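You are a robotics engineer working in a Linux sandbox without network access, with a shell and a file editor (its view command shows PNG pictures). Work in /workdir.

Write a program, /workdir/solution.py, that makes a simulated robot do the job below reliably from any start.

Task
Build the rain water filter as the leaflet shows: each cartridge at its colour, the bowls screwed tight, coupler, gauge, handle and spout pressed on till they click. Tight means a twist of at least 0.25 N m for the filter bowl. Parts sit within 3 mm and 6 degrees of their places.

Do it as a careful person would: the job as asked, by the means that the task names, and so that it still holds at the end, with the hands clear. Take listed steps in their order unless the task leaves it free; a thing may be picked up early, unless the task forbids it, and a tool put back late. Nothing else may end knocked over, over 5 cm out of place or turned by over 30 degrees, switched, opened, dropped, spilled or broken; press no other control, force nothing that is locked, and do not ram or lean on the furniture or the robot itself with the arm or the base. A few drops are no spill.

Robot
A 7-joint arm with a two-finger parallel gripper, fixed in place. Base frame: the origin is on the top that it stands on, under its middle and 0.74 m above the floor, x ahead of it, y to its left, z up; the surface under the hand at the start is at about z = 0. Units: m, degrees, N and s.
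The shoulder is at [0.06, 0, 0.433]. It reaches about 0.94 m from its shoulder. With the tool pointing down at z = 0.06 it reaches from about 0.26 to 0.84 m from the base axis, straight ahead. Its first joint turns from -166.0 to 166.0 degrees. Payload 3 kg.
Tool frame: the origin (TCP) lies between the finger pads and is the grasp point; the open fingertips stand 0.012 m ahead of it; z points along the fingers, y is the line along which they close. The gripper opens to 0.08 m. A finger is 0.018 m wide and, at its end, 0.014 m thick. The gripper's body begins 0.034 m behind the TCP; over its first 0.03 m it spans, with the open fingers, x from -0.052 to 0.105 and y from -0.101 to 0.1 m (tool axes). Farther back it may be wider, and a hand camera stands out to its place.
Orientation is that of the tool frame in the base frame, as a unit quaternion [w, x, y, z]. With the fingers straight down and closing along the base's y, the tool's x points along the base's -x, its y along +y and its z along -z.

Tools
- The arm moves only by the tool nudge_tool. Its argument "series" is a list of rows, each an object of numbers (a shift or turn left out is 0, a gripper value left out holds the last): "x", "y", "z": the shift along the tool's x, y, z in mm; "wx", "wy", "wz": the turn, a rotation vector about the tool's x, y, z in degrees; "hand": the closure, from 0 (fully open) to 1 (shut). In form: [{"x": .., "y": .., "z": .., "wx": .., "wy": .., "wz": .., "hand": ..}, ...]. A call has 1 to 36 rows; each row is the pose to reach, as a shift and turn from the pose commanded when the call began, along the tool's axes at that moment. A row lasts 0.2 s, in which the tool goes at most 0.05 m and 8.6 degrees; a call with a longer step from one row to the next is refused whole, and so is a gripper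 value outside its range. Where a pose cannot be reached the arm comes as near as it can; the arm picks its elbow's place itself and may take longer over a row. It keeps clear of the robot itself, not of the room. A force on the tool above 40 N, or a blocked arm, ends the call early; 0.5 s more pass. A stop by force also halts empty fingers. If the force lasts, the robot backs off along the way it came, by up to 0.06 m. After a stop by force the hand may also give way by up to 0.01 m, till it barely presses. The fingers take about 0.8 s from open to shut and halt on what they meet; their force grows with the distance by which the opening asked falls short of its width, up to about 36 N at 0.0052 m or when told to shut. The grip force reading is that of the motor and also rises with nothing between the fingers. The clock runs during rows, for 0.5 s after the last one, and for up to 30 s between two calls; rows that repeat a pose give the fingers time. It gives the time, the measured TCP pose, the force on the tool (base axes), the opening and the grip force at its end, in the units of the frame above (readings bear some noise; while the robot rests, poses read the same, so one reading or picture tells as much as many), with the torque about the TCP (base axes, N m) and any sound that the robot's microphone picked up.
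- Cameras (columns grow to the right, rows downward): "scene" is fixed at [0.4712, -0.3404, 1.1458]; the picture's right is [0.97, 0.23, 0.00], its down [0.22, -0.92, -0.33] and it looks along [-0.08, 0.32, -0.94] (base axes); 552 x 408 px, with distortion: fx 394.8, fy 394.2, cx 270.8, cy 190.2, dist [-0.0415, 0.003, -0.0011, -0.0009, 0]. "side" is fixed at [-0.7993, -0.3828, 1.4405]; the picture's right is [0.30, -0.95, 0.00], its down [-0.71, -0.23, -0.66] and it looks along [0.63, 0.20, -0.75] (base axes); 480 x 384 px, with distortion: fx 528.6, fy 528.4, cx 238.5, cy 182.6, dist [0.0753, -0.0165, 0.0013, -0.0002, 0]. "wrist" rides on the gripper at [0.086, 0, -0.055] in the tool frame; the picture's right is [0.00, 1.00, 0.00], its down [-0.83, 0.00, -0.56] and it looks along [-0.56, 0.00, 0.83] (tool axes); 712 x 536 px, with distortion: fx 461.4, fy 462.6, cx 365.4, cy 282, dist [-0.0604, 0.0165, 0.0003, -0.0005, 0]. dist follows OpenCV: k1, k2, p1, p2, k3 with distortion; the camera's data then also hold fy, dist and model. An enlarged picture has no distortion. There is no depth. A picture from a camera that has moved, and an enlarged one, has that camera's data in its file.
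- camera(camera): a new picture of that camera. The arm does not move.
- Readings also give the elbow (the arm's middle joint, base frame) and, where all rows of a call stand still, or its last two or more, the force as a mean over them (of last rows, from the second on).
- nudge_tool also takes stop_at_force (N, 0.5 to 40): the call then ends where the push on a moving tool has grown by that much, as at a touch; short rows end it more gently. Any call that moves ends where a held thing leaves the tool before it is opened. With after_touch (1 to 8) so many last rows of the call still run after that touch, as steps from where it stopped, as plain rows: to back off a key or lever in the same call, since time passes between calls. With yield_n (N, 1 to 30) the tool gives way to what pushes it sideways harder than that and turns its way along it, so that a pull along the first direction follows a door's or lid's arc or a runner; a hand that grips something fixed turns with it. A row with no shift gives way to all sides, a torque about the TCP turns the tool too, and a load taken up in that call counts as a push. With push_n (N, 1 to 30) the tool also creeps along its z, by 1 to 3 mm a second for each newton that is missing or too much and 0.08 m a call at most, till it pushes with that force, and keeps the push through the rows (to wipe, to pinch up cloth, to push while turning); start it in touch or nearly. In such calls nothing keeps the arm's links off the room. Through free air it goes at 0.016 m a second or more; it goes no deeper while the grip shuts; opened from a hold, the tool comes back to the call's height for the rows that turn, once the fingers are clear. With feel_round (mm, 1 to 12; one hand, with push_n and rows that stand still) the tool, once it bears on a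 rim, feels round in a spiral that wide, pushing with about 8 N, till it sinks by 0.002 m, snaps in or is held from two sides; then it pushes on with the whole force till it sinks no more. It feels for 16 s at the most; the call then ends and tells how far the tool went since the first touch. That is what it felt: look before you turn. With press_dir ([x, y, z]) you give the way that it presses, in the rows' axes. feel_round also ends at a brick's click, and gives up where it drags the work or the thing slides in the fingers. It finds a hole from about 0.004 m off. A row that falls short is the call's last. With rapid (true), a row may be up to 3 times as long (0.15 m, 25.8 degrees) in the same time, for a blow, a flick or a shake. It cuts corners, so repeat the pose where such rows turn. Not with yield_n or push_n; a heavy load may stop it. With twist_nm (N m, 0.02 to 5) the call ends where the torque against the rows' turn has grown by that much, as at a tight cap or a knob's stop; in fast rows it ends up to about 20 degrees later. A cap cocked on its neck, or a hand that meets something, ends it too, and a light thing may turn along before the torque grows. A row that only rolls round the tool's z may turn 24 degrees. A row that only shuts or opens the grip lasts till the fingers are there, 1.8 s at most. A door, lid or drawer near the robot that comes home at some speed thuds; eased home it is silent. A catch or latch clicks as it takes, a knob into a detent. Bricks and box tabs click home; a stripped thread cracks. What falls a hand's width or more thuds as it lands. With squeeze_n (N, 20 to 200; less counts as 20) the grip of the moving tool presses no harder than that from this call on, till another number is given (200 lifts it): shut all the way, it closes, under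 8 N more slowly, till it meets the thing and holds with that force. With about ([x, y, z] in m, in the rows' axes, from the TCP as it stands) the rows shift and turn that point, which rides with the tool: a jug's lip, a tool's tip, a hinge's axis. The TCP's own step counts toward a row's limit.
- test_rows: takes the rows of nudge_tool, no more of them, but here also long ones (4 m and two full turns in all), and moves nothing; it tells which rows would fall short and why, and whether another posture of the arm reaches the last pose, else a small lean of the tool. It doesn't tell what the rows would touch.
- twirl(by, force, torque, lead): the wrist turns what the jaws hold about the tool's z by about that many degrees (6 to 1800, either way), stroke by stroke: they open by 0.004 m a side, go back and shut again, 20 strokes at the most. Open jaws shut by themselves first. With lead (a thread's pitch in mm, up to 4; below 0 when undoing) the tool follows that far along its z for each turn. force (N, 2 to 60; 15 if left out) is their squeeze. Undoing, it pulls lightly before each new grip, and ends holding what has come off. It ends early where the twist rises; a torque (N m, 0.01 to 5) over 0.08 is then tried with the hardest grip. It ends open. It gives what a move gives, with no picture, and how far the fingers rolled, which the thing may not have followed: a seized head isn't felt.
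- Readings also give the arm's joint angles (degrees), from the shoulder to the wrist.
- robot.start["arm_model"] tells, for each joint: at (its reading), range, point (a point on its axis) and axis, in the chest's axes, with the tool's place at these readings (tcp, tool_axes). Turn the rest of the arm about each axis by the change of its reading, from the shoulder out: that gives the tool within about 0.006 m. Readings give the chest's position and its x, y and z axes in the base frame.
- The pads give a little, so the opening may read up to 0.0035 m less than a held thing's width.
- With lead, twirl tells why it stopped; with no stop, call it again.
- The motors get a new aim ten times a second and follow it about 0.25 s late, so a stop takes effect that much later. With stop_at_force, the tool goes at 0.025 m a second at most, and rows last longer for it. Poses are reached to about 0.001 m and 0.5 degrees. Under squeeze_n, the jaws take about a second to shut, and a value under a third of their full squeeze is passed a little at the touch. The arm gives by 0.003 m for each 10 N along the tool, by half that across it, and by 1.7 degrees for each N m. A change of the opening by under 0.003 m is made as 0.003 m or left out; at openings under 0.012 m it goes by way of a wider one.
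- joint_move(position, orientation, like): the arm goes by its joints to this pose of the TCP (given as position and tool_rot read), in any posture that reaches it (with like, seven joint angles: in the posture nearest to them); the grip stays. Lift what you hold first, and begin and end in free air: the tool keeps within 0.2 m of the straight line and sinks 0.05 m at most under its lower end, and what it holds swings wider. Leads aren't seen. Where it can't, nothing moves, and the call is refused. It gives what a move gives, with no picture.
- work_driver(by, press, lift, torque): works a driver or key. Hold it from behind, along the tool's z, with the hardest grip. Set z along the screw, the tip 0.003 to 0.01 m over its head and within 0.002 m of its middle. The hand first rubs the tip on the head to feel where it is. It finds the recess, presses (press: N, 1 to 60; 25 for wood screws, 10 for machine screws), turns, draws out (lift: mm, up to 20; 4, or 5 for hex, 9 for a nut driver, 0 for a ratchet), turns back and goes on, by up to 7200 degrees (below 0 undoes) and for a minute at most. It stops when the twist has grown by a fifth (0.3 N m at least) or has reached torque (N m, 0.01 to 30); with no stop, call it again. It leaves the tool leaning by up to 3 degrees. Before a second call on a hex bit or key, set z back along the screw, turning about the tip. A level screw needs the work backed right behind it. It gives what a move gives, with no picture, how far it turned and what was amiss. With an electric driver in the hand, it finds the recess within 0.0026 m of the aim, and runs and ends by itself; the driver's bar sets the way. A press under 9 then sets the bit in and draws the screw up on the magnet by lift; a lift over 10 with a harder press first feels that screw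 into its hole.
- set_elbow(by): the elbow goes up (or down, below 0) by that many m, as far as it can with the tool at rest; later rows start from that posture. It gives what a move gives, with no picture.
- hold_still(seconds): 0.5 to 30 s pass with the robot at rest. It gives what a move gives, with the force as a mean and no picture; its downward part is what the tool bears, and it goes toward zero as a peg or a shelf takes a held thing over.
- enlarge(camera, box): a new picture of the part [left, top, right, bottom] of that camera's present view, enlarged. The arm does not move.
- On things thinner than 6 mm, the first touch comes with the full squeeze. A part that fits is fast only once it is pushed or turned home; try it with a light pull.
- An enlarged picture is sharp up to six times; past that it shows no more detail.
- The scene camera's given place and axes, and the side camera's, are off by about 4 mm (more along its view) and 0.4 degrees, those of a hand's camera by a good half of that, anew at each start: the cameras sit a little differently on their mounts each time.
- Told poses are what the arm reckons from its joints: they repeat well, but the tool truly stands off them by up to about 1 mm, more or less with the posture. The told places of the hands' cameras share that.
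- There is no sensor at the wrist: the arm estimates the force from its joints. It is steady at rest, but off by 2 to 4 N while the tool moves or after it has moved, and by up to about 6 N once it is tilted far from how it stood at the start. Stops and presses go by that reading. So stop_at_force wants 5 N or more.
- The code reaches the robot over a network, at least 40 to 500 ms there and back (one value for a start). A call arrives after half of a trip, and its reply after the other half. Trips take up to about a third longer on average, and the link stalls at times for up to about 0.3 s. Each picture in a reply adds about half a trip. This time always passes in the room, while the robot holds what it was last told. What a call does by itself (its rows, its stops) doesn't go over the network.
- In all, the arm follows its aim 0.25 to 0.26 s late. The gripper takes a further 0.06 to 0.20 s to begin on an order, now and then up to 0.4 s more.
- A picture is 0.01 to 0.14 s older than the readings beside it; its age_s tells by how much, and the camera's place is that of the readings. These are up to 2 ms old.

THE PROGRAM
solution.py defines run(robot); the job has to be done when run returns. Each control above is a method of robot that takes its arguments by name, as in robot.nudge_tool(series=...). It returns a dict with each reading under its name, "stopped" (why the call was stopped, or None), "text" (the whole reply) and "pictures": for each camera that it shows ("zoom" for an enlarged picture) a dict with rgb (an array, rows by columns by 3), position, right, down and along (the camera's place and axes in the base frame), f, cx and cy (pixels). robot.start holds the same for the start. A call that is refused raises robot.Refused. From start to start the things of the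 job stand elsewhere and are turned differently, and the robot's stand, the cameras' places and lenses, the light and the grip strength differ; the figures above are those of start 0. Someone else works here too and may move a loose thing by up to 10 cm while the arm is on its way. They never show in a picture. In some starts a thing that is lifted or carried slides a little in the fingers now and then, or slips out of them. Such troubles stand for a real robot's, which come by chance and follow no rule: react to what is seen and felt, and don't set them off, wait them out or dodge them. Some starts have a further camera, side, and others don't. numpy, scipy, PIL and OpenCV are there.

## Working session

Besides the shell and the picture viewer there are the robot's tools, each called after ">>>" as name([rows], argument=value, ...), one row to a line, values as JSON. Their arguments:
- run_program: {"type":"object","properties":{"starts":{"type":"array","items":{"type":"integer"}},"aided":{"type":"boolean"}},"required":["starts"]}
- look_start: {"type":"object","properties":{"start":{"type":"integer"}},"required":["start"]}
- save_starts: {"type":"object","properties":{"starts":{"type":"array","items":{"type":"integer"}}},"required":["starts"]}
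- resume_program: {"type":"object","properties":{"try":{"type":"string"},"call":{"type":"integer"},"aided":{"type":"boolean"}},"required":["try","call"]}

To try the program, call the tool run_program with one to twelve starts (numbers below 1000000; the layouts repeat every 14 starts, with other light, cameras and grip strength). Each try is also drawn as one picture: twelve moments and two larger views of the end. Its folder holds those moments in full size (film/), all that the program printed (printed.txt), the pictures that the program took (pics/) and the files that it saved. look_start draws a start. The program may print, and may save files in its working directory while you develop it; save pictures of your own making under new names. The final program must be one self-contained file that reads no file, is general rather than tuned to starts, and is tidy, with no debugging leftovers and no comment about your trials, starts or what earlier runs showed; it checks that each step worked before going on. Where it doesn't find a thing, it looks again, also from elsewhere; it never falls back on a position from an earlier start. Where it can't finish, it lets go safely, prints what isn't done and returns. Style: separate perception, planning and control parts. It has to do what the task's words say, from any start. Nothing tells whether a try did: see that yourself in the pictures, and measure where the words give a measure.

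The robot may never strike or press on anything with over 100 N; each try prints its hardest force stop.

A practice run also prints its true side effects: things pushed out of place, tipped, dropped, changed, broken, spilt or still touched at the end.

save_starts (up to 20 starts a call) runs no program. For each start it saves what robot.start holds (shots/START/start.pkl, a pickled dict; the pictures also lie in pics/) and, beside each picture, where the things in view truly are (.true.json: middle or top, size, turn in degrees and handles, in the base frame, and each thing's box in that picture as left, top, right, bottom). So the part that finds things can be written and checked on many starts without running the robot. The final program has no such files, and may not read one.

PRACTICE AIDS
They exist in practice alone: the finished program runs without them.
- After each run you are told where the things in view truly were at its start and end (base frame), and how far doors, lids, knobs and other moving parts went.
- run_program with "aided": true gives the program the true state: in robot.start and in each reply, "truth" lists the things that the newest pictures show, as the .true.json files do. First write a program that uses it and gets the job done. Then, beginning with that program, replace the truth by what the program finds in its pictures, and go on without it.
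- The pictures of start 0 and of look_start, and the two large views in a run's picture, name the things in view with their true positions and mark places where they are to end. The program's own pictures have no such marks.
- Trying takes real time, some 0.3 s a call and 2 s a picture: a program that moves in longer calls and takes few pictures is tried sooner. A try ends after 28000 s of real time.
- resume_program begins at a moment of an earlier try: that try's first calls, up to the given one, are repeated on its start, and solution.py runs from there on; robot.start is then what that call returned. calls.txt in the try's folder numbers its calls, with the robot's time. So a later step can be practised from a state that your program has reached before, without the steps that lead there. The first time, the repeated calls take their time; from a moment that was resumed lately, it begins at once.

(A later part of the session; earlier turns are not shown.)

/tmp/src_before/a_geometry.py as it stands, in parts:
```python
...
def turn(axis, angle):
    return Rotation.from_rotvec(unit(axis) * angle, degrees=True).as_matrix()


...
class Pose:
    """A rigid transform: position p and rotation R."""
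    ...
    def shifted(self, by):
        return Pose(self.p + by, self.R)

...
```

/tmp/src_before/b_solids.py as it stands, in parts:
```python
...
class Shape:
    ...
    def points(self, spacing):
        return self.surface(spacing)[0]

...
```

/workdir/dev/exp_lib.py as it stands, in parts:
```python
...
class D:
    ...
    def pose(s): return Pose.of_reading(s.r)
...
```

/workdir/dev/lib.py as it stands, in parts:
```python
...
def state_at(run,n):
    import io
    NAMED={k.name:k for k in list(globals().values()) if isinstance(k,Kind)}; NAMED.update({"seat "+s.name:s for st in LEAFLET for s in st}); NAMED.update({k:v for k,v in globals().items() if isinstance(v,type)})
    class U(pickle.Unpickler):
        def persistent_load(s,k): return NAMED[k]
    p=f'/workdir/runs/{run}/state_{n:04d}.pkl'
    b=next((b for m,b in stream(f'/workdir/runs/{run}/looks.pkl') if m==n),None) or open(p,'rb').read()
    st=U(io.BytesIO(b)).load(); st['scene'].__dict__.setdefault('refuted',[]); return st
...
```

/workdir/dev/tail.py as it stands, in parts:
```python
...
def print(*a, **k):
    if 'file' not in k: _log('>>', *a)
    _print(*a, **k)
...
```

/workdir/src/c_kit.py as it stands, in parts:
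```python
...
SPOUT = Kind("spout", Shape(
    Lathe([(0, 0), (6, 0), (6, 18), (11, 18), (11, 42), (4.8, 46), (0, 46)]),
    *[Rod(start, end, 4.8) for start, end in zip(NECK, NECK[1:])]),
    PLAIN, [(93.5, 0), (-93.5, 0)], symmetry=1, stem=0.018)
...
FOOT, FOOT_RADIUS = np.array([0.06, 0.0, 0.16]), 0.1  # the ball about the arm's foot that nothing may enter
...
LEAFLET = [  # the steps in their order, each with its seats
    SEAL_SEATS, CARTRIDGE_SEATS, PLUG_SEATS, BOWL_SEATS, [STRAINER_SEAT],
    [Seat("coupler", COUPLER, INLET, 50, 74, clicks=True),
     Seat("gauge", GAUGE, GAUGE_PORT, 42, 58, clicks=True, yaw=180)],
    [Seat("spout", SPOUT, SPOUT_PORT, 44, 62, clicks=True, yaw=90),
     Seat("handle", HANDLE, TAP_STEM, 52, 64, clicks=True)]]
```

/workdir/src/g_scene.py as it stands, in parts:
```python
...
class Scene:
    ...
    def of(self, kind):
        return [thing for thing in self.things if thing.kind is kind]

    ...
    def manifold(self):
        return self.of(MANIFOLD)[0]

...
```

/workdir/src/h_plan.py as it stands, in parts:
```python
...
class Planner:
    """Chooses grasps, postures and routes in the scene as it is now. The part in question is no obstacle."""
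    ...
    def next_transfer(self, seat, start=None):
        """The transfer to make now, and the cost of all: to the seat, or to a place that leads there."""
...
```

View /tmp/m.png

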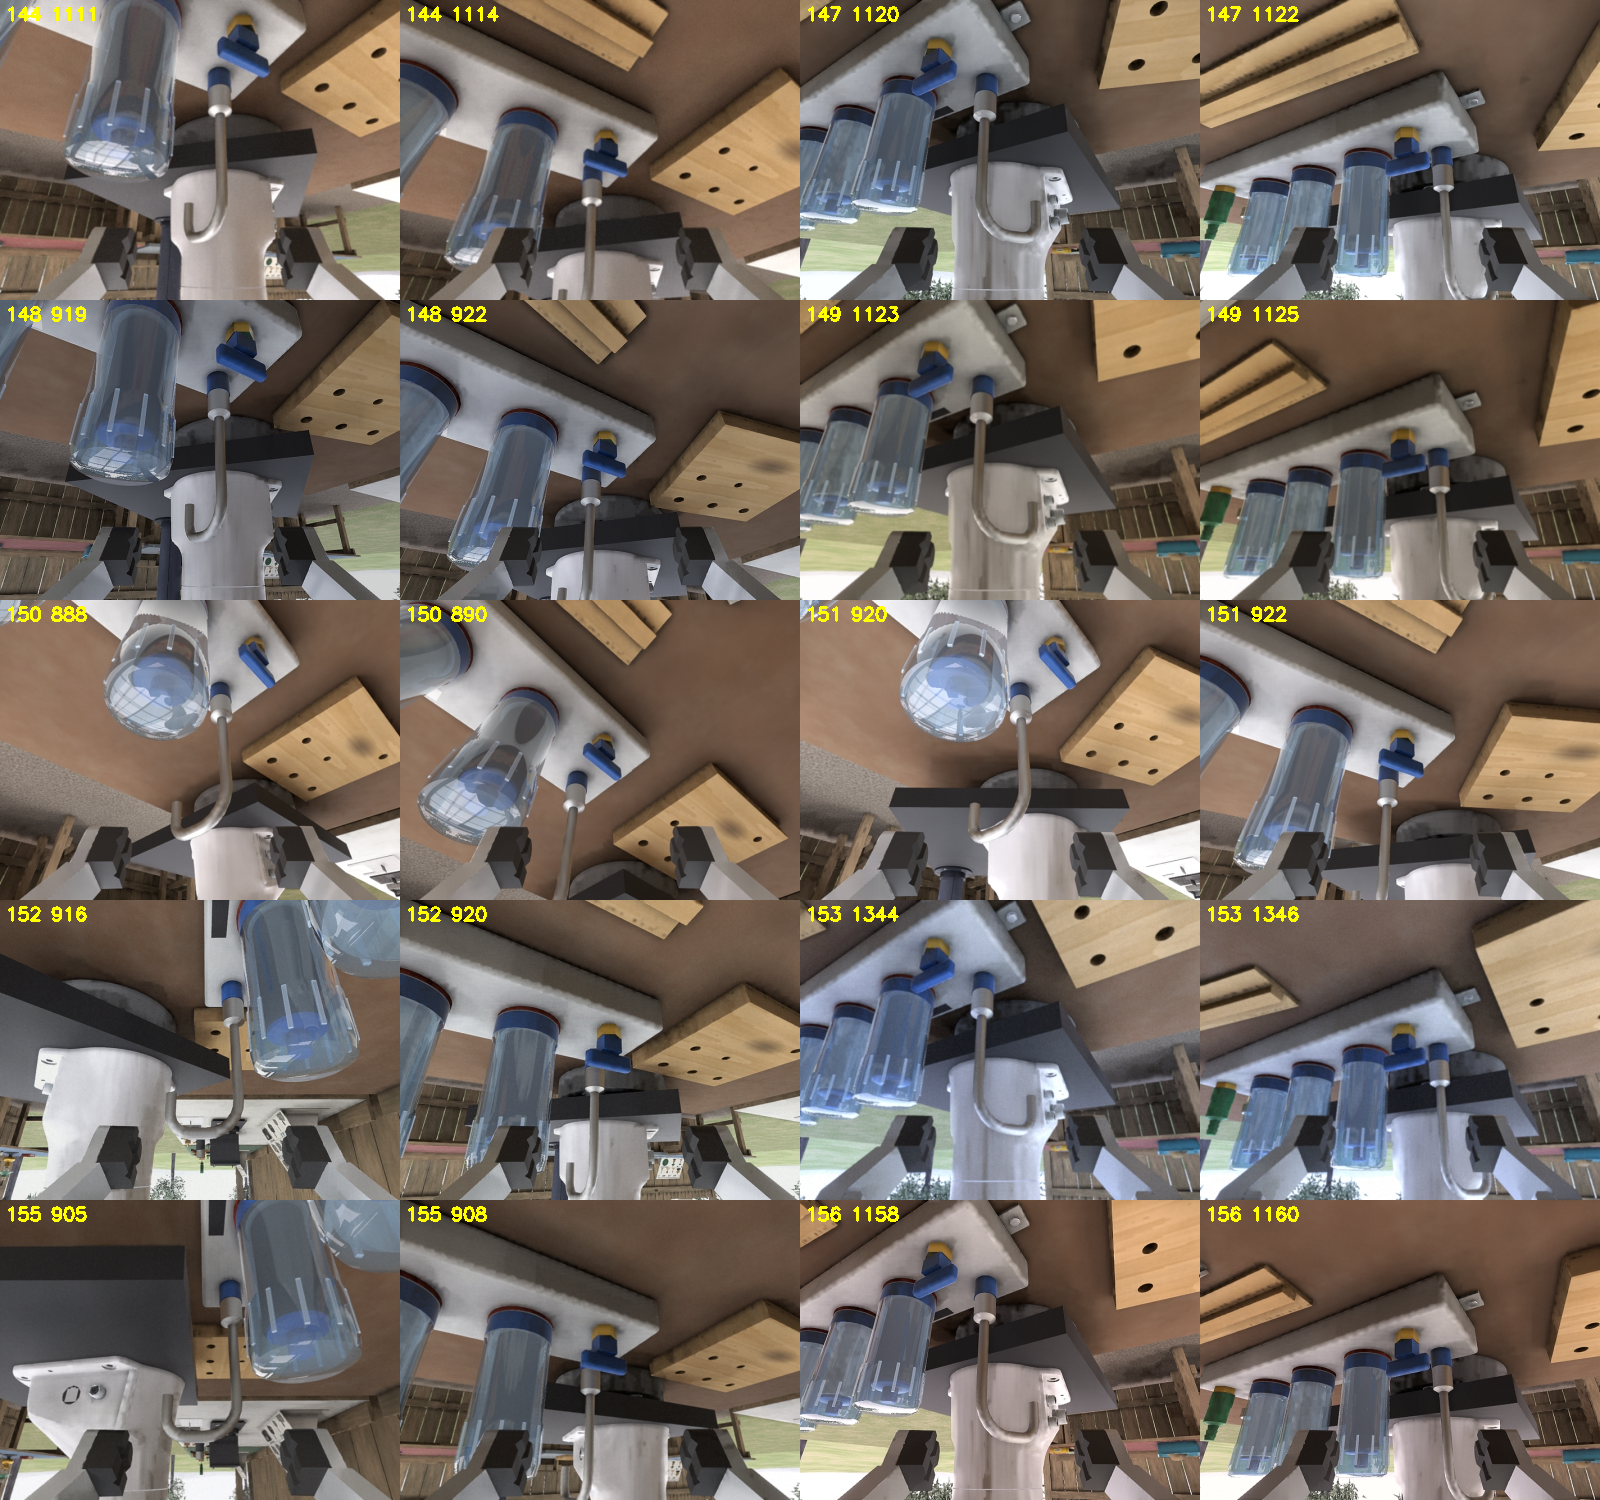

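View /tmp/m2.png

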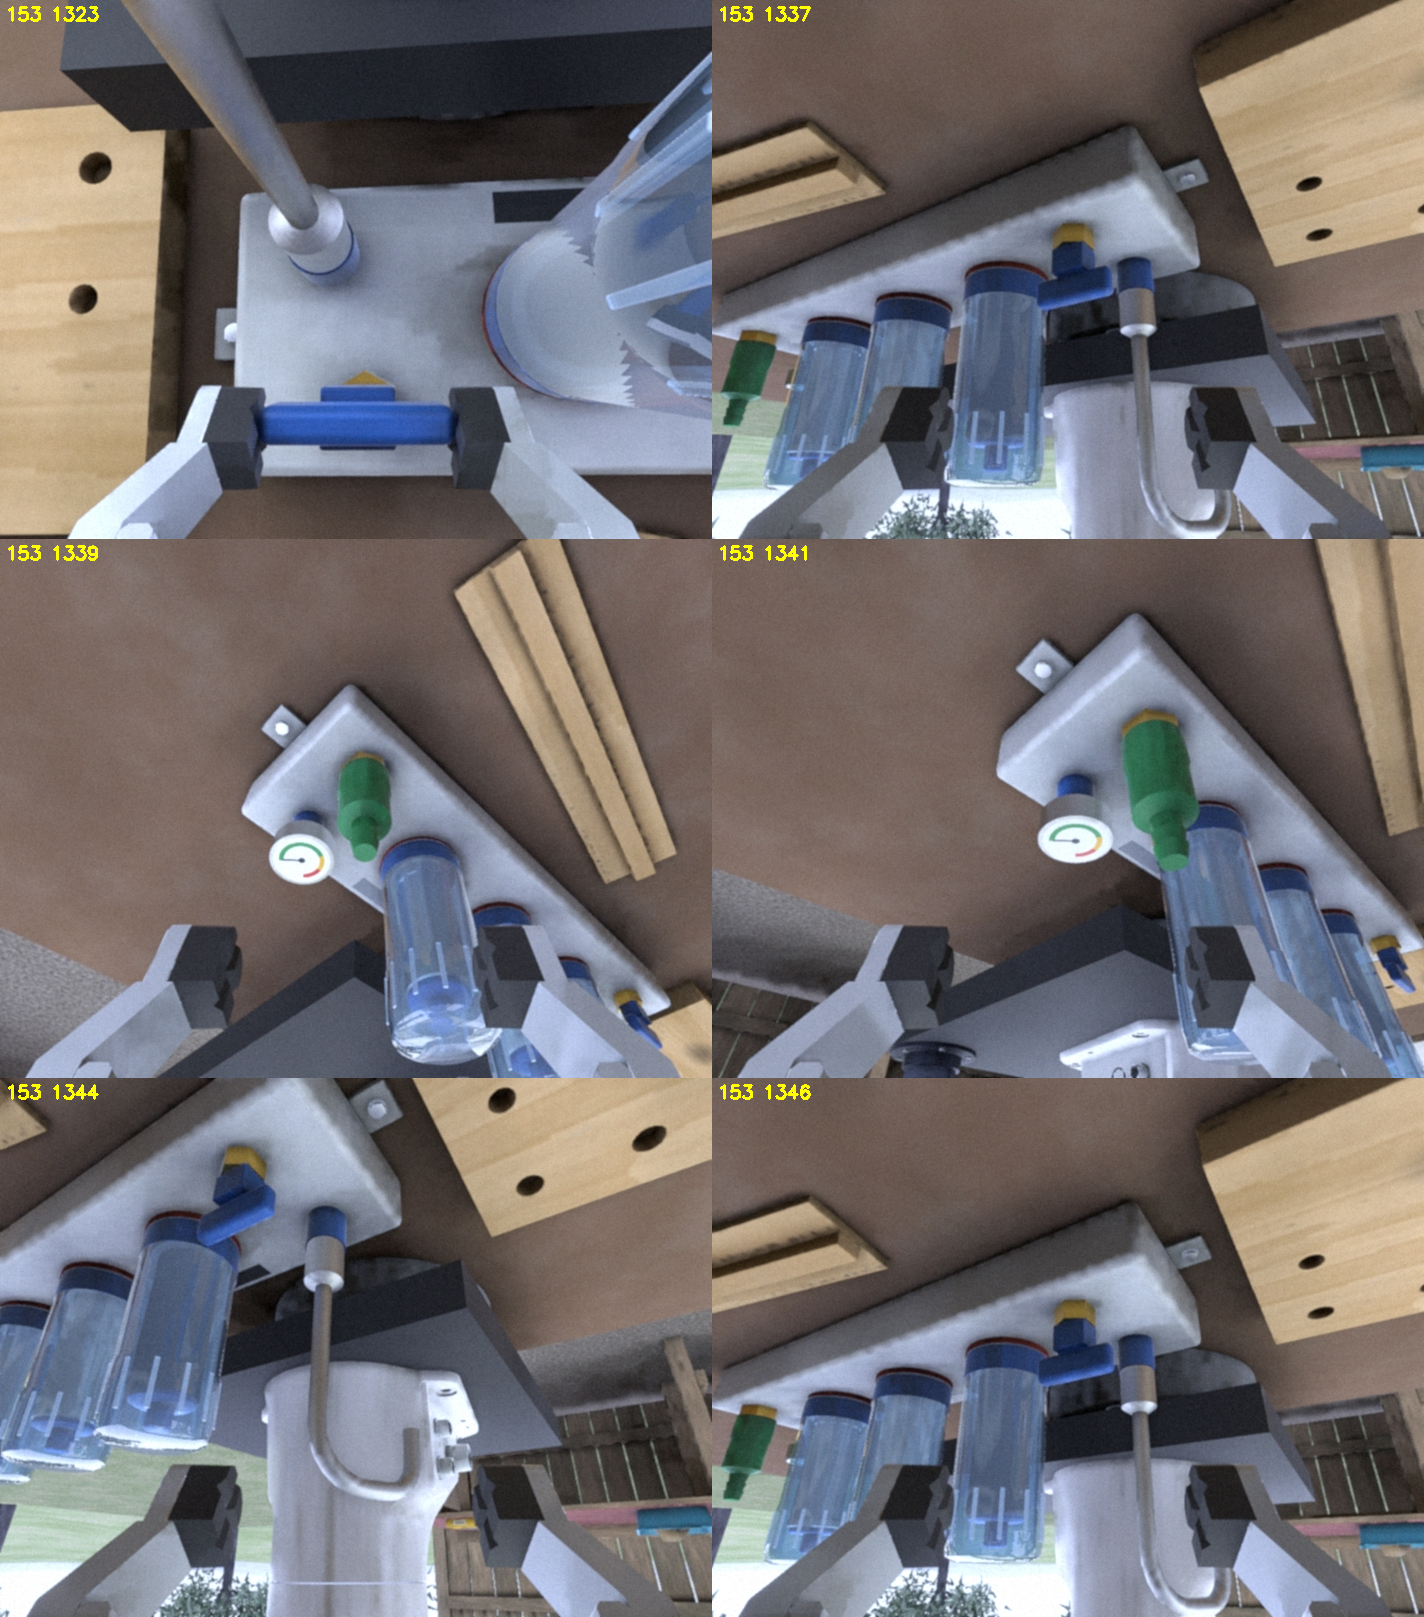

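```bash
cd /workdir; grep -n -i "swivel" src/*.py; grep -n "def swivelled" -B12 -A28 src/*.py | cut -c1-170; grep -n -i "spout" src/c_kit.py | cut -c1-170; grep -n "FOOT" src/*.py | cut -c1-170
```

```text
src/h_plan.py:171:def swivelled(kind, pose):
src/k_job.py:101:        return swivelled(SPOUT, place) if seat.kind is SPOUT else place
src/h_plan.py-159-    return np.concatenate([fingers(round(1000 * gap)).points(0.003), HAND.points(0.008)])
src/h_plan.py-160-
src/h_plan.py-161-
src/h_plan.py-162-def catches(points, shape, pose):
src/h_plan.py-163-    """Whether any of some points would meet a body on their way straight up."""
src/h_plan.py-164-    corners = pose(shape.corners)
src/h_plan.py-165-    low, high = corners.min(0) - 0.002, corners.max(0) + 0.002
src/h_plan.py-166-    points = points[(points[:, :2] > low[:2]).all(1) & (points < high).all(1)]
src/h_plan.py-167-    lifts = np.arange(0.004, high[2] - points[:, 2].min(initial=high[2]), 0.004)
src/h_plan.py-168-    return any(shape.distance(pose.inverse()(points + Z * lift)).min() < 0.0015 for lift in lifts)
src/h_plan.py-169-
src/h_plan.py-170-
src/h_plan.py:171:def swivelled(kind, pose):
src/h_plan.py-172-    """A pose, turned about its axis by the least that keeps the part off the arm's foot."""
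src/h_plan.py-173-    poses = (pose @ Pose(R=turn(Z, angle)) for angle in sorted(range(-45, 46, 5), key=abs))
src/h_plan.py-174-    return next((other for other in poses
src/h_plan.py-175-                 if np.linalg.norm(other(kind.shape.points(0.004)) - FOOT, axis=1).min() > FOOT_RADIUS + 0.007), pose)
src/h_plan.py-176-
src/h_plan.py-177-
src/h_plan.py-178-class Station:
src/h_plan.py-179-    """A tool pose among the things, with ways down to it from a posture in free air.
src/h_plan.py-180-
src/h_plan.py-181-    The empty hand comes by way of the pose aside, a hand that holds the part by way of the pose above.
src/h_plan.py-182-    The work is what the tool does there: further poses that it goes through.
src/h_plan.py-183-    """
src/h_plan.py-184-
src/h_plan.py-185-    def __init__(self, grasp, pose, back=0.0, rise=0.0, work=()):
src/h_plan.py-186-        self.grasp, self.pose, self.back, self.rise, self.work = grasp, pose, back, rise, list(work)
src/h_plan.py-187-        self.tool = pose @ grasp.pose
src/h_plan.py-188-        self.aside, self.above = self.tool.ahead(-back), self.tool.shifted(Z * rise)
src/h_plan.py-189-        self.top = self.aside.shifted(Z * rise)
src/h_plan.py-190-        self.posture, self.cost = None, np.inf
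src/h_plan.py-191-
src/h_plan.py-192-    def at(self, pose, grasp=None):
src/h_plan.py-193-        """The same station for the part at another pose."""
src/h_plan.py-194-        station = Station(grasp or self.grasp, pose, self.back, self.rise)
src/h_plan.py-195-        station.posture = self.posture
src/h_plan.py-196-        return station
src/h_plan.py-197-
src/h_plan.py-198-
src/h_plan.py-199-class Transfer:
84:TAP_STEM, SPOUT_PORT = (-0.168, -0.030), (-0.182, 0.026)
96:SPOUT_SOCKET = tube(6.5, 12, 40, 62, BLUE, at_mm(SPOUT_PORT), (0,))
99:    *BOSSES, *LABELS, INLET_PIPE, GAUGE_SOCKET, SPOUT_SOCKET, BLADE,
133:SPOUT = Kind("spout", Shape(
138:PARTS = {BOWL: 3, SEAL: 3, COUPLER: 1, PLUG: 3, CARTRIDGE: 3, GAUGE: 1, HANDLE: 1, SPOUT: 1, STRAINER: 1}
153:    SPOUT: [((0, 0, 120), (4, 0, 139.5), 9.6, [0, 180], 0.3), ((0, 0, 60), (0, 0, 110), 9.6, range(0, 360, 30), 0.2),
160:SPOUT_DROOP = 2.5  # how far the spout tilts in its hole in the block
224:    [Seat("spout", SPOUT, SPOUT_PORT, 44, 62, clicks=True, yaw=90),
src/c_kit.py:177:FOOT, FOOT_RADIUS = np.array([0.06, 0.0, 0.16]), 0.1  # the ball about the arm's foot that nothing may enter
src/h_plan.py:175:                 if np.linalg.norm(other(kind.shape.points(0.004)) - FOOT, axis=1).min() > FOOT_RADIUS + 0.007), pose)
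src/h_plan.py:273:        room = np.minimum(room, (np.linalg.norm(points - FOOT, axis=-1) - radii).min(1) - FOOT_RADIUS)
```

```bash
cd /workdir && sed -n 128,137p src/c_kit.py && cat > /tmp/e.py <<'E'
exec(open('dev/lib.py').read())
M=Pose(np.array([0.215,0.12,0]),turn(Z,90))
seat=[s for st in LEAFLET for s in st if s.kind is SPOUT][0]
P=M@seat.pose
for a in (-6,0,3,6,10,15,20,25):
    o=P@Pose(R=turn(Z,a)); pts=o(SPOUT.shape.points(0.001)); d=np.linalg.norm(pts-FOOT,axis=1)
    print(a, round(1000*(d.min()-FOOT_RADIUS),1), pts[d.argmin()].round(3))
E
python /tmp/e.py; ls runs/051_start142 | grep state | tail -8; grep -n -i "spout\|handle" runs/051_start142/log.txt | tail -12 | cut -c1-160; cat dev/build.py | head -40
```

```text
HANDLE = Kind("handle", Shape(
    Block((-23, -4.2, 16), (23, 4.2, 32), BLUE, 2.5), Block((-9.7, -7.8, 0), (9.7, 7.8, 16.2), BLUE, 0.7)),
    BLUE, [(0, 0), (103, 0), (180, 0), (0, 51)], symmetry=2, tipping=[(15, 0)])
NECK = [(0, 0, 44), (0, 0, 125), (0.8, 0, 132), (4, 0, 139.5), (11, 0, 147), (20, 0, 151.3), (30, 0, 152.3),
        (40, 0, 151.3), (49, 0, 147), (56, 0, 139.5), (59.2, 0, 132), (60, 0, 125), (60, 0, 117)]
SPOUT = Kind("spout", Shape(
    Lathe([(0, 0), (6, 0), (6, 18), (11, 18), (11, 42), (4.8, 46), (0, 46)]),
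    *[Rod(start, end, 4.8) for start, end in zip(NECK, NECK[1:])]),
    PLAIN, [(93.5, 0), (-93.5, 0)], symmetry=1, stem=0.018)

-6 -15.8 [ 0.126 -0.053  0.161]
0 -12.0 [ 0.125 -0.059  0.161]
3 -9.8 [ 0.126 -0.062  0.161]
6 -7.5 [ 0.126 -0.065  0.161]
10 -4.1 [ 0.127 -0.069  0.161]
15 0.4 [ 0.128 -0.074  0.161]
20 5.1 [ 0.13  -0.079  0.161]
25 10.1 [ 0.131 -0.084  0.161]
state_0989.pkl
state_1027.pkl
state_1065.pkl
state_1093.pkl
state_1096.pkl
state_1098.pkl
state_1101.pkl
state_1103.pkl
530:1049 2106 fit_held spout 0.67 d [-0.5 -0.4 -0.1] [ 0.2 -0.2 -0.1]
536:1065 2131 seating spout (np.float64(0.1), 1)
537:1065 2131 ===== handle [750 MB]
539:1070 2139 find_again handle [ 121.3 -343.3   24.8] d [ 0.8 -0.7  0. ] tilt 0
540:1072 2142 find_again handle [ 121.3 -343.3   24.9] d [ 0.  -0.   0.2] tilt 0
543:1080 2155 fit_held handle 0.89 d [-0.5  0.   2.6] [-0.3  1.   0.2]
545:1082 2161 fit_held handle 0.87 d [-0.3  0.1  0.8] [-0.1  0.3 -0.2]
551:1093 2179 seating handle (np.float64(0.1), 2)
558:1098 2185 ===== spout [750 MB]
560:1101 2189 seating spout (np.float64(0.0), 1)
561:1101 2189 ===== handle [750 MB]
563:1103 2191 seating handle (np.float64(0.3), 2)
"""build.py final | dev [until=NAME] [resume=runs/X/state_N.pkl] [extra=file]"""
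import pickle,sys,glob,base64,re
o=dict(a.split('=',1) for a in sys.argv[2:]); s=''.join(open(f).read().rstrip('\n')+'\n\n\n' for f in sorted(glob.glob('/workdir/src/*.py'))).rstrip('\n')+'\n'
if sys.argv[1]=='dev':
    r=(int(re.search(r'state_(\d+)',o['resume']).group(1)),base64.b64encode(open(o['resume'],'rb').read()).decode(),base64.b64encode(pickle.dumps({k:v for k,v in pickle.load(open('/workdir/shots/5/start.pkl','rb')).items() if k in('arm_model','chest position')})).decode()) if 'resume' in o else None
    s+=open('/workdir/dev/tail.py').read()+'LIMIT=%d\nUNTIL=%r\nRESUME=%r\n'%(int(o.get('limit',2600)),o.get('until'),r)+(open(o['extra']).read() if 'extra' in o else '')
open('/workdir/solution.py','w').write(s); compile(s,'s','exec')
```

```bash
cd /workdir && grep -n "=====" runs/051_start142/log.txt | tail -8 && cat > dev/five.py <<'E'
def swivelled(kind, pose):
    return pose @ Pose(R=turn(Z, 5))
E
python dev/build.py dev resume=runs/051_start142/state_1027.pkl limit=1300 extra=dev/five.py && echo built
```

```text
520:1027 2028 ===== spout [750 MB]
537:1065 2131 ===== handle [750 MB]
552:1093 2179 ===== coupler [750 MB]
555:1096 2183 ===== gauge [750 MB]
558:1098 2185 ===== spout [750 MB]
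561:1101 2189 ===== handle [750 MB]
564:1103 2191 ===== withdrawing [750 MB]
565:1103 2191 ===== withdrawing [750 MB]
built
```

>>> resume_program(try="051_start142", call=1027)

```text
start 142: the program ran to its end; ended at 2590 s after 76 calls; force stops 0; side effects: none; picture: runs/054_start142/film.png
truly, at the start (base frame, m): bowl seal middle [0.364, 0.267, 0.018], turned -100.0 degrees; mesh cartridge middle [0.254, 0.526, 0.045], turned -7.0 degrees; cartridge plug middle [0.141, -0.165, 0.014], turned -84.0 degrees; bowl seal middle [0.348, 0.173, 0.018], turned -100.0 degrees; sediment cartridge middle [0.321, 0.373, 0.045], turned 5.0 degrees; cartridge plug middle [0.408, -0.076, 0.014], turned 98.0 degrees; bowl seal middle [0.332, 0.08, 0.018], turned -100.0 degrees; carbon cartridge middle [0.026, 0.282, 0.045], turned -175.0 degrees; cartridge plug middle [0.059, -0.336, 0.029], turned -97.0 degrees; inlet strainer middle [0.4, -0.227, 0.014], turned 30.0 degrees; filter bowl middle [-0.033, 0.404, 0.029], turned -8.0 degrees; filter bowl middle [0.089, 0.565, 0.029], turned 86.0 degrees; filter bowl middle [0.346, 0.571, 0.029], turned 78.0 degrees; hose coupler middle [0.197, -0.228, 0.062], turned -97.0 degrees; pressure gauge middle [0.128, -0.282, 0.028], turned -97.0 degrees; tap handle middle [0.12, -0.344, 0.041], turned -97.0 degrees
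truly, at the end (base frame, m): bowl seal middle [0.214, 0.215, 0.042], turned 122.0 degrees; mesh cartridge middle [0.215, 0.215, 0.103], turned 101.0 degrees; cartridge plug middle [0.215, 0.024, 0.152], turned -14.0 degrees; bowl seal middle [0.215, 0.121, 0.042], turned -49.0 degrees; sediment cartridge middle [0.216, 0.12, 0.103], turned 13.0 degrees; cartridge plug middle [0.216, 0.215, 0.152], turned -102.0 degrees; bowl seal middle [0.215, 0.024, 0.042], turned -123.0 degrees; carbon cartridge middle [0.215, 0.025, 0.103], turned 91.0 degrees; cartridge plug middle [0.215, 0.119, 0.152], turned 60.0 degrees; inlet strainer middle [0.243, 0.299, 0.076], turned -31.0 degrees; filter bowl middle [0.215, 0.025, 0.11], turned 145.0 degrees; filter bowl middle [-0.001, 0.604, 0.029], turned 178.0 degrees; filter bowl middle [0.215, 0.12, 0.11], turned -164.0 degrees; hose coupler middle [0.243, 0.3, 0.088], turned 30.0 degrees; pressure gauge middle [0.187, 0.3, 0.062], turned -90.0 degrees; tap handle middle [0.245, -0.048, 0.068], turned 90.0 degrees
spout: the hand cannot get at the spout
spout: the hand cannot get at the spout
spout: the hand cannot get at the spout
spout: the hand cannot get at the spout
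spout: the hand cannot get at the spout
spout: the hand cannot get at the spout
spout: the hand cannot get at the spout
spout: the hand cannot get at the spout
spout: the hand cannot get at the spout
spout: the hand cannot get at the spout
spout: the hand cannot get at the spout
spout: the hand cannot get at the spout
Not done: spout
```

```bash
cd /workdir && python dev/build.py final && cmp solution.py dev/final_052.py && echo restored; ls runs | tail -2
```

```text
restored
053_start156
054_start142
```

```bash
cd /workdir && cmp solution.py dev/final_052.py && echo final-in-place; sed -n 255,300p src/h_plan.py; cat dev/tail.py | head -70
```

```text
final-in-place

    def __init__(self, arm, scene, part=None, shunned=(), ignored=()):
        self.arm, self.scene, self.part, self.space = arm, scene, part, Space(scene, (part, *ignored))
        self.shunned = shunned  # postures that have failed
        self.random = scene.random
        self.free_air = 0.15 if scene.of(SPOUT) else 0.2  # no thing in an unknown place is this high
        ball = unit(np.array([v for v in itertools.product((-1, -0.4, 0, 0.4, 1), repeat=3) if max(map(abs, v)) == 1]))
        self.ball = ball[ball[:, 2] < 0.1][::2]

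    def arm_room(self, q, tool_points):
        """The room that the links keep from the things, and the wrist and points on the tool from the robot itself."""
        origins, rotations = self.arm.frames(q)
        middles = np.stack([origins[:, link] + rotations[:, link] @ np.array(middle) / 1000
                            for link, middle, _ in ARM_BALLS], 1)
        radii = np.array([radius for _, _, radius in ARM_BALLS]) / 1000
        room = self.space.room((middles[:, :, None] + radii[:, None, None] * self.ball).reshape(len(q), -1, 3))
        points = np.float32(np.hstack([placed(tool_points, rotations[:, -1], origins[:, -1]), middles[:, WRIST_BALLS]]))
        radii = np.concatenate([np.zeros(len(tool_points)), radii[WRIST_BALLS]])
        room = np.minimum(room, (np.linalg.norm(points - FOOT, axis=-1) - radii).min(1) - FOOT_RADIUS)
        shoulder, axle = origins[:, 0], 0.07 * rotations[:, 1, :, 2]
        for start, end, radius in ((shoulder - 0.25 * Z, shoulder, 0.06), (shoulder - axle, shoulder + axle, 0.058),
                                   (shoulder, origins[:, 2], 0.06)):
            arms, span = points - np.float32(start[:, None]), np.float32(end - start)[:, None]
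            share = np.clip((arms * span).sum(-1, keepdims=True) / (span * span).sum(-1, keepdims=True), 0, 1)
            gaps = np.linalg.norm(arms - share * span, axis=-1) - radii
            room = np.minimum(room, gaps.min(1) - radius - SELF_MARGIN)
        return room

    def posture_costs(self, q):
        """Low for an upright elbow, a plain wrist, and joints well inside their ranges."""
        margin = self.arm.margin(q)
        straight_wrist = np.maximum(1 - np.abs(q[:, 5]) / 20, 0) * np.abs(np.sin(np.radians(q[:, 4])))
        costs = ((np.abs(q[:, 2]) + np.abs(q[:, 4])) / 150 + np.maximum(12 - margin, 0) ** 2 / 60 + straight_wrist
                 + np.maximum(50 - q[:, 3], 0) ** 2 / 200 + np.maximum(-45 - q[:, 1], 0) / 20)
        for failed in self.shunned:
            costs += 2 * np.maximum(1 - np.abs(q - failed).max(1) / 40, 0)
        return np.where(margin > 2.5, costs, np.inf)

    def hand_costs(self, R, p, gap, slack=0.0):
        """What tilt and narrowness cost at tool poses; infinite where the hand does not fit."""
        tilt = np.degrees(np.arccos(np.clip(-R[:, 2, 2], -1, 1)))
        costs = 1.2 * (1 + R[:, 2, 2]) + 0.006 * tilt + 3 * np.abs(R[:, 2, 1])
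        wrist = np.linalg.norm(p - R[:, :, 2] * self.arm.FLANGE.p[2] - self.arm.shoulder, axis=1)
        costs[(R[:, 2, 2] > 0.1) | (np.abs(R[:, 2, 1]) > 0.55) | (wrist > 0.8)] = np.inf
        jaws = fingers(round(1000 * gap))
        for points, lift, above, least, weight in ((HAND.points(0.04), 0.0, 0.7, 0.004, 0.0),


# ---- development only ----
import pickle, io, time, traceback, base64, sys
np.set_printoptions(suppress=True, linewidth=200, precision=4)
_NAMED = {k.name: k for k in list(globals().values()) if isinstance(k, Kind)}
_NAMED.update({"seat " + s.name: s for step in LEAFLET for s in step})
_NAMED.update({k: v for k, v in list(globals().items()) if isinstance(v, type) and v.__module__ == Pose.__module__})
_IDS = {id(v): k for k, v in _NAMED.items()}
class _P(pickle.Pickler):
    def persistent_id(s, o): return _IDS.get(id(o))
class _U(pickle.Unpickler):
    def persistent_load(s, k): return _NAMED[k]
def _dumps(o):
    f = io.BytesIO(); _P(f).dump(o); return f.getvalue()
def _loads(b): return _U(io.BytesIO(b)).load()
class Spy:
    def __init__(s, robot, first=0): s.robot = robot; s.Refused = robot.Refused; s.n = first; s.start = robot.start; s.f = open('calls.pkl', 'wb'); s.t0 = time.time()
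    def __getattr__(s, name):
        def f(**kw):
            s.n += 1
            try: r = getattr(s.robot, name)(**kw)
            except s.Refused as e:
                pickle.dump((s.n, name, kw, {'refused': str(e)}), s.f); _log('refused', name, str(e)[:80]); raise
            q = dict(r)
            if name == 'enlarge':
                z = dict(r['pictures']['zoom']); z['rgb'] = cv2.imencode('.png', z['rgb'])[1].tobytes(); q['pictures'] = {'zoom': z}
            pickle.dump((s.n, name, kw, q), s.f); s.f.flush()
            if r.get('stopped') or r.get('heard'): _log(name, 'STOP', str(r.get('stopped'))[:70], r.get('heard'), 'F', r.get('ft_force'), 'p', r.get('position'))
            return r
        return f
_S = {}
def _log(*a):
    if 'spy' in _S: print('%4d %4.0f' % (_S['spy'].n, time.time() - _S['spy'].t0), *a, file=_S['log'], flush=True)
_print = print
def print(*a, **k):
    if 'file' not in k: _log('>>', *a)
    _print(*a, **k)
def _trace(owner, name, show):
    inner = owner[name] if isinstance(owner, dict) else getattr(owner, name)
    def f(*a, **k):
        r = inner(*a, **k)
        try: _log(name, show(r, *a, **k))
        except Exception as e: _log(name, 'show failed', e)
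        return r
    owner.__setitem__(name, f) if isinstance(owner, dict) else setattr(owner, name, f)
def _d(a, b):
    d = a.inverse() @ b; return '%s %s' % ((d.p * 1000).round(1), rotation_vector(d.R).round(1))
def _st(s): return s and 'cost %.1f tilt %.0f w %.0f pitch %.0f p %s q %s' % (s.cost, angle_between(s.tool.axis, -Z), s.grasp.width * 1000, s.grasp.pitch, (s.tool.p * 1000).round(), s.posture.round())
_trace(globals(), 'fit_held', lambda r, v, p, t: '%s %.2f d %s %s' % (p.kind.name, r.support, ((r.pose.p - p.pose.p) @ t.R * 1000).round(1), (rotation_vector(r.pose.R @ p.pose.R.T) @ t.R).round(1)))
_trace(Scene, 'correction', lambda r, s, v, t, p, h=None: '%s %s %s' % (t.kind.name, ((r(p) - p) * 1000).round(2), rotation_vector(r.R).round(2)))
_trace(Scene, 'find_again', lambda r, s, v, p, th: '%s %s' % (p.kind.name, r and '%s d %s tilt %.0f' % ((r.p * 1000).round(1), ((r.p - p.pose.p) * 1000).round(1), angle_between(r.axis, Z))))
_trace(Scene, 'calibrate', lambda r, s, *a: _d(Pose(), r) + ' manifold %s %.2f' % (s.manifold.pose.p, bearing(s.manifold.pose.R[:, 0])))
_trace(Scene, 'find_parts', lambda r, s, v: 'missing %s' % [k.name for k in s.missing()])
_trace(Scene, 'seating', lambda r, s, v, p, pl, *a: '%s %s' % (p.kind.name, r and (round((r(p.kind.shape.centre)-pl(p.kind.shape.centre))[2] * 1000, 1), round(angle_between(r.axis, Z)))))
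_trace(Scene, 'study', lambda r, s, v, t: '%s %s doubt %s shade %.2f' % (t.kind.name, (t.centre * 1000).round(), t.doubtful, t.shade))
_trace(Hand, 'twist', lambda r, s, st, ax, a, *b, **k: '%.0f %s Tz %.2f F %s off %s' % (a, r, s.reading['torque'][2], s.force, ((s.tool.p - ax)[:2] * 1000).round(1)))
_trace(Worker, 'enter', lambda r, s, st: _st(st))
_trace(Hand, 'shut', lambda r, s, *a: 'gap %.1f force %s' % (s.gap * 1000, s.reading['grip_force']))
_trace(Hand, 'press', lambda r, s, free, limit, floor, *a: 'limit %s load %s over floor %.1f' % (limit, (s.force - free).round(1), (s.tool.p[2] - floor) * 1000))
_look = Worker.look
def _look2(s):
    v = _look(s); pickle.dump((s.hand.robot.n, _dumps(_state(s))), _S['looks']); _S['looks'].flush(); return v
Worker.look = _look2
def _state(job): return {k: v for k, v in job.__dict__.items() if k != 'hand'}
_attempt = Job.attempt
def _attempt2(s, name, *a):
    import resource; _log('=====', name, '[%d MB]' % (resource.getrusage(0).ru_maxrss // 1024)); open('state_%04d.pkl' % s.hand.robot.n, 'wb').write(_dumps(_state(s)))
    if (UNTIL and name.startswith(UNTIL)) or s.hand.robot.n - (RESUME[0] if RESUME else 0) > LIMIT: s.finish = lambda: None; raise SystemExit
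    return _attempt(s, name, *a)
```

```bash
cd /workdir && cat > /tmp/e.py <<'E'
exec(open('dev/lib.py').read())
st=state_at('051_start142',1027)
seat=[s for t in LEAFLET for s in t if s.kind is SPOUT][0]
S=st['scene']; part=S.of(SPOUT)[0]
for FOOT_RADIUS in (0.1,0.085,0.075):
  for a in (5,25):
    goal=(S.manifold.pose@seat.pose@Pose(R=turn(Z,a))).shifted(Z*seat.proud)
    t,c=Planner(st['arm'],S,part).next_transfer(goal); print(FOOT_RADIUS,a,c, t and np.linalg.norm(t.place.pose.p-goal.p))
E
timeout 500 python /tmp/e.py
```

```text
0.1 5 24.0 None
0.1 25 3.7367959127252988 0.0
0.085 5 4.8864416841828655 0.0
0.085 25 3.2865988774490162 0.0
0.075 5 4.120214938012264 0.0
0.075 25 3.2865988774490162 0.0
```

```bash
cd /workdir && echo "FOOT_RADIUS = 0.08" >> dev/five.py && echo "Job.TRIES = 3" >> dev/five.py && python dev/build.py dev resume=runs/051_start142/state_1027.pkl limit=250 extra=dev/five.py && echo built
```

```text
built
```

>>> resume_program(try="051_start142", call=1027)

```text
start 142: the program ran to its end; ended at 2348 s after 70 calls; force stops 0; side effects: none; picture: runs/055_start142/film.png
truly, at the start (base frame, m): bowl seal middle [0.364, 0.267, 0.018], turned -100.0 degrees; mesh cartridge middle [0.254, 0.526, 0.045], turned -7.0 degrees; cartridge plug middle [0.141, -0.165, 0.014], turned -84.0 degrees; bowl seal middle [0.348, 0.173, 0.018], turned -100.0 degrees; sediment cartridge middle [0.321, 0.373, 0.045], turned 5.0 degrees; cartridge plug middle [0.408, -0.076, 0.014], turned 98.0 degrees; bowl seal middle [0.332, 0.08, 0.018], turned -100.0 degrees; carbon cartridge middle [0.026, 0.282, 0.045], turned -175.0 degrees; cartridge plug middle [0.059, -0.336, 0.029], turned -97.0 degrees; inlet strainer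 middle [0.4, -0.227, 0.014], turned 30.0 degrees; filter bowl middle [-0.033, 0.404, 0.029], turned -8.0 degrees; filter bowl middle [0.089, 0.565, 0.029], turned 86.0 degrees; filter bowl middle [0.346, 0.571, 0.029], turned 78.0 degrees; hose coupler middle [0.197, -0.228, 0.062], turned -97.0 degrees; pressure gauge middle [0.128, -0.282, 0.028], turned -97.0 degrees; tap handle middle [0.12, -0.344, 0.041], turned -97.0 degrees
truly, at the end (base frame, m): bowl seal middle [0.214, 0.215, 0.042], turned 122.0 degrees; mesh cartridge middle [0.215, 0.215, 0.103], turned 101.0 degrees; cartridge plug middle [0.215, 0.024, 0.152], turned -14.0 degrees; bowl seal middle [0.215, 0.121, 0.042], turned -49.0 degrees; sediment cartridge middle [0.216, 0.12, 0.103], turned 13.0 degrees; cartridge plug middle [0.216, 0.215, 0.152], turned -102.0 degrees; bowl seal middle [0.215, 0.024, 0.042], turned -123.0 degrees; carbon cartridge middle [0.215, 0.025, 0.103], turned 91.0 degrees; cartridge plug middle [0.215, 0.119, 0.152], turned 60.0 degrees; inlet strainer middle [0.243, 0.299, 0.076], turned -31.0 degrees; filter bowl middle [0.215, 0.025, 0.11], turned 145.0 degrees; filter bowl middle [-0.001, 0.604, 0.029], turned 178.0 degrees; filter bowl middle [0.215, 0.12, 0.11], turned -164.0 degrees; hose coupler middle [0.243, 0.3, 0.088], turned 30.0 degrees; pressure gauge middle [0.187, 0.3, 0.062], turned -90.0 degrees; tap handle middle [0.245, -0.048, 0.068], turned -90.0 degrees
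The filter is built.
```

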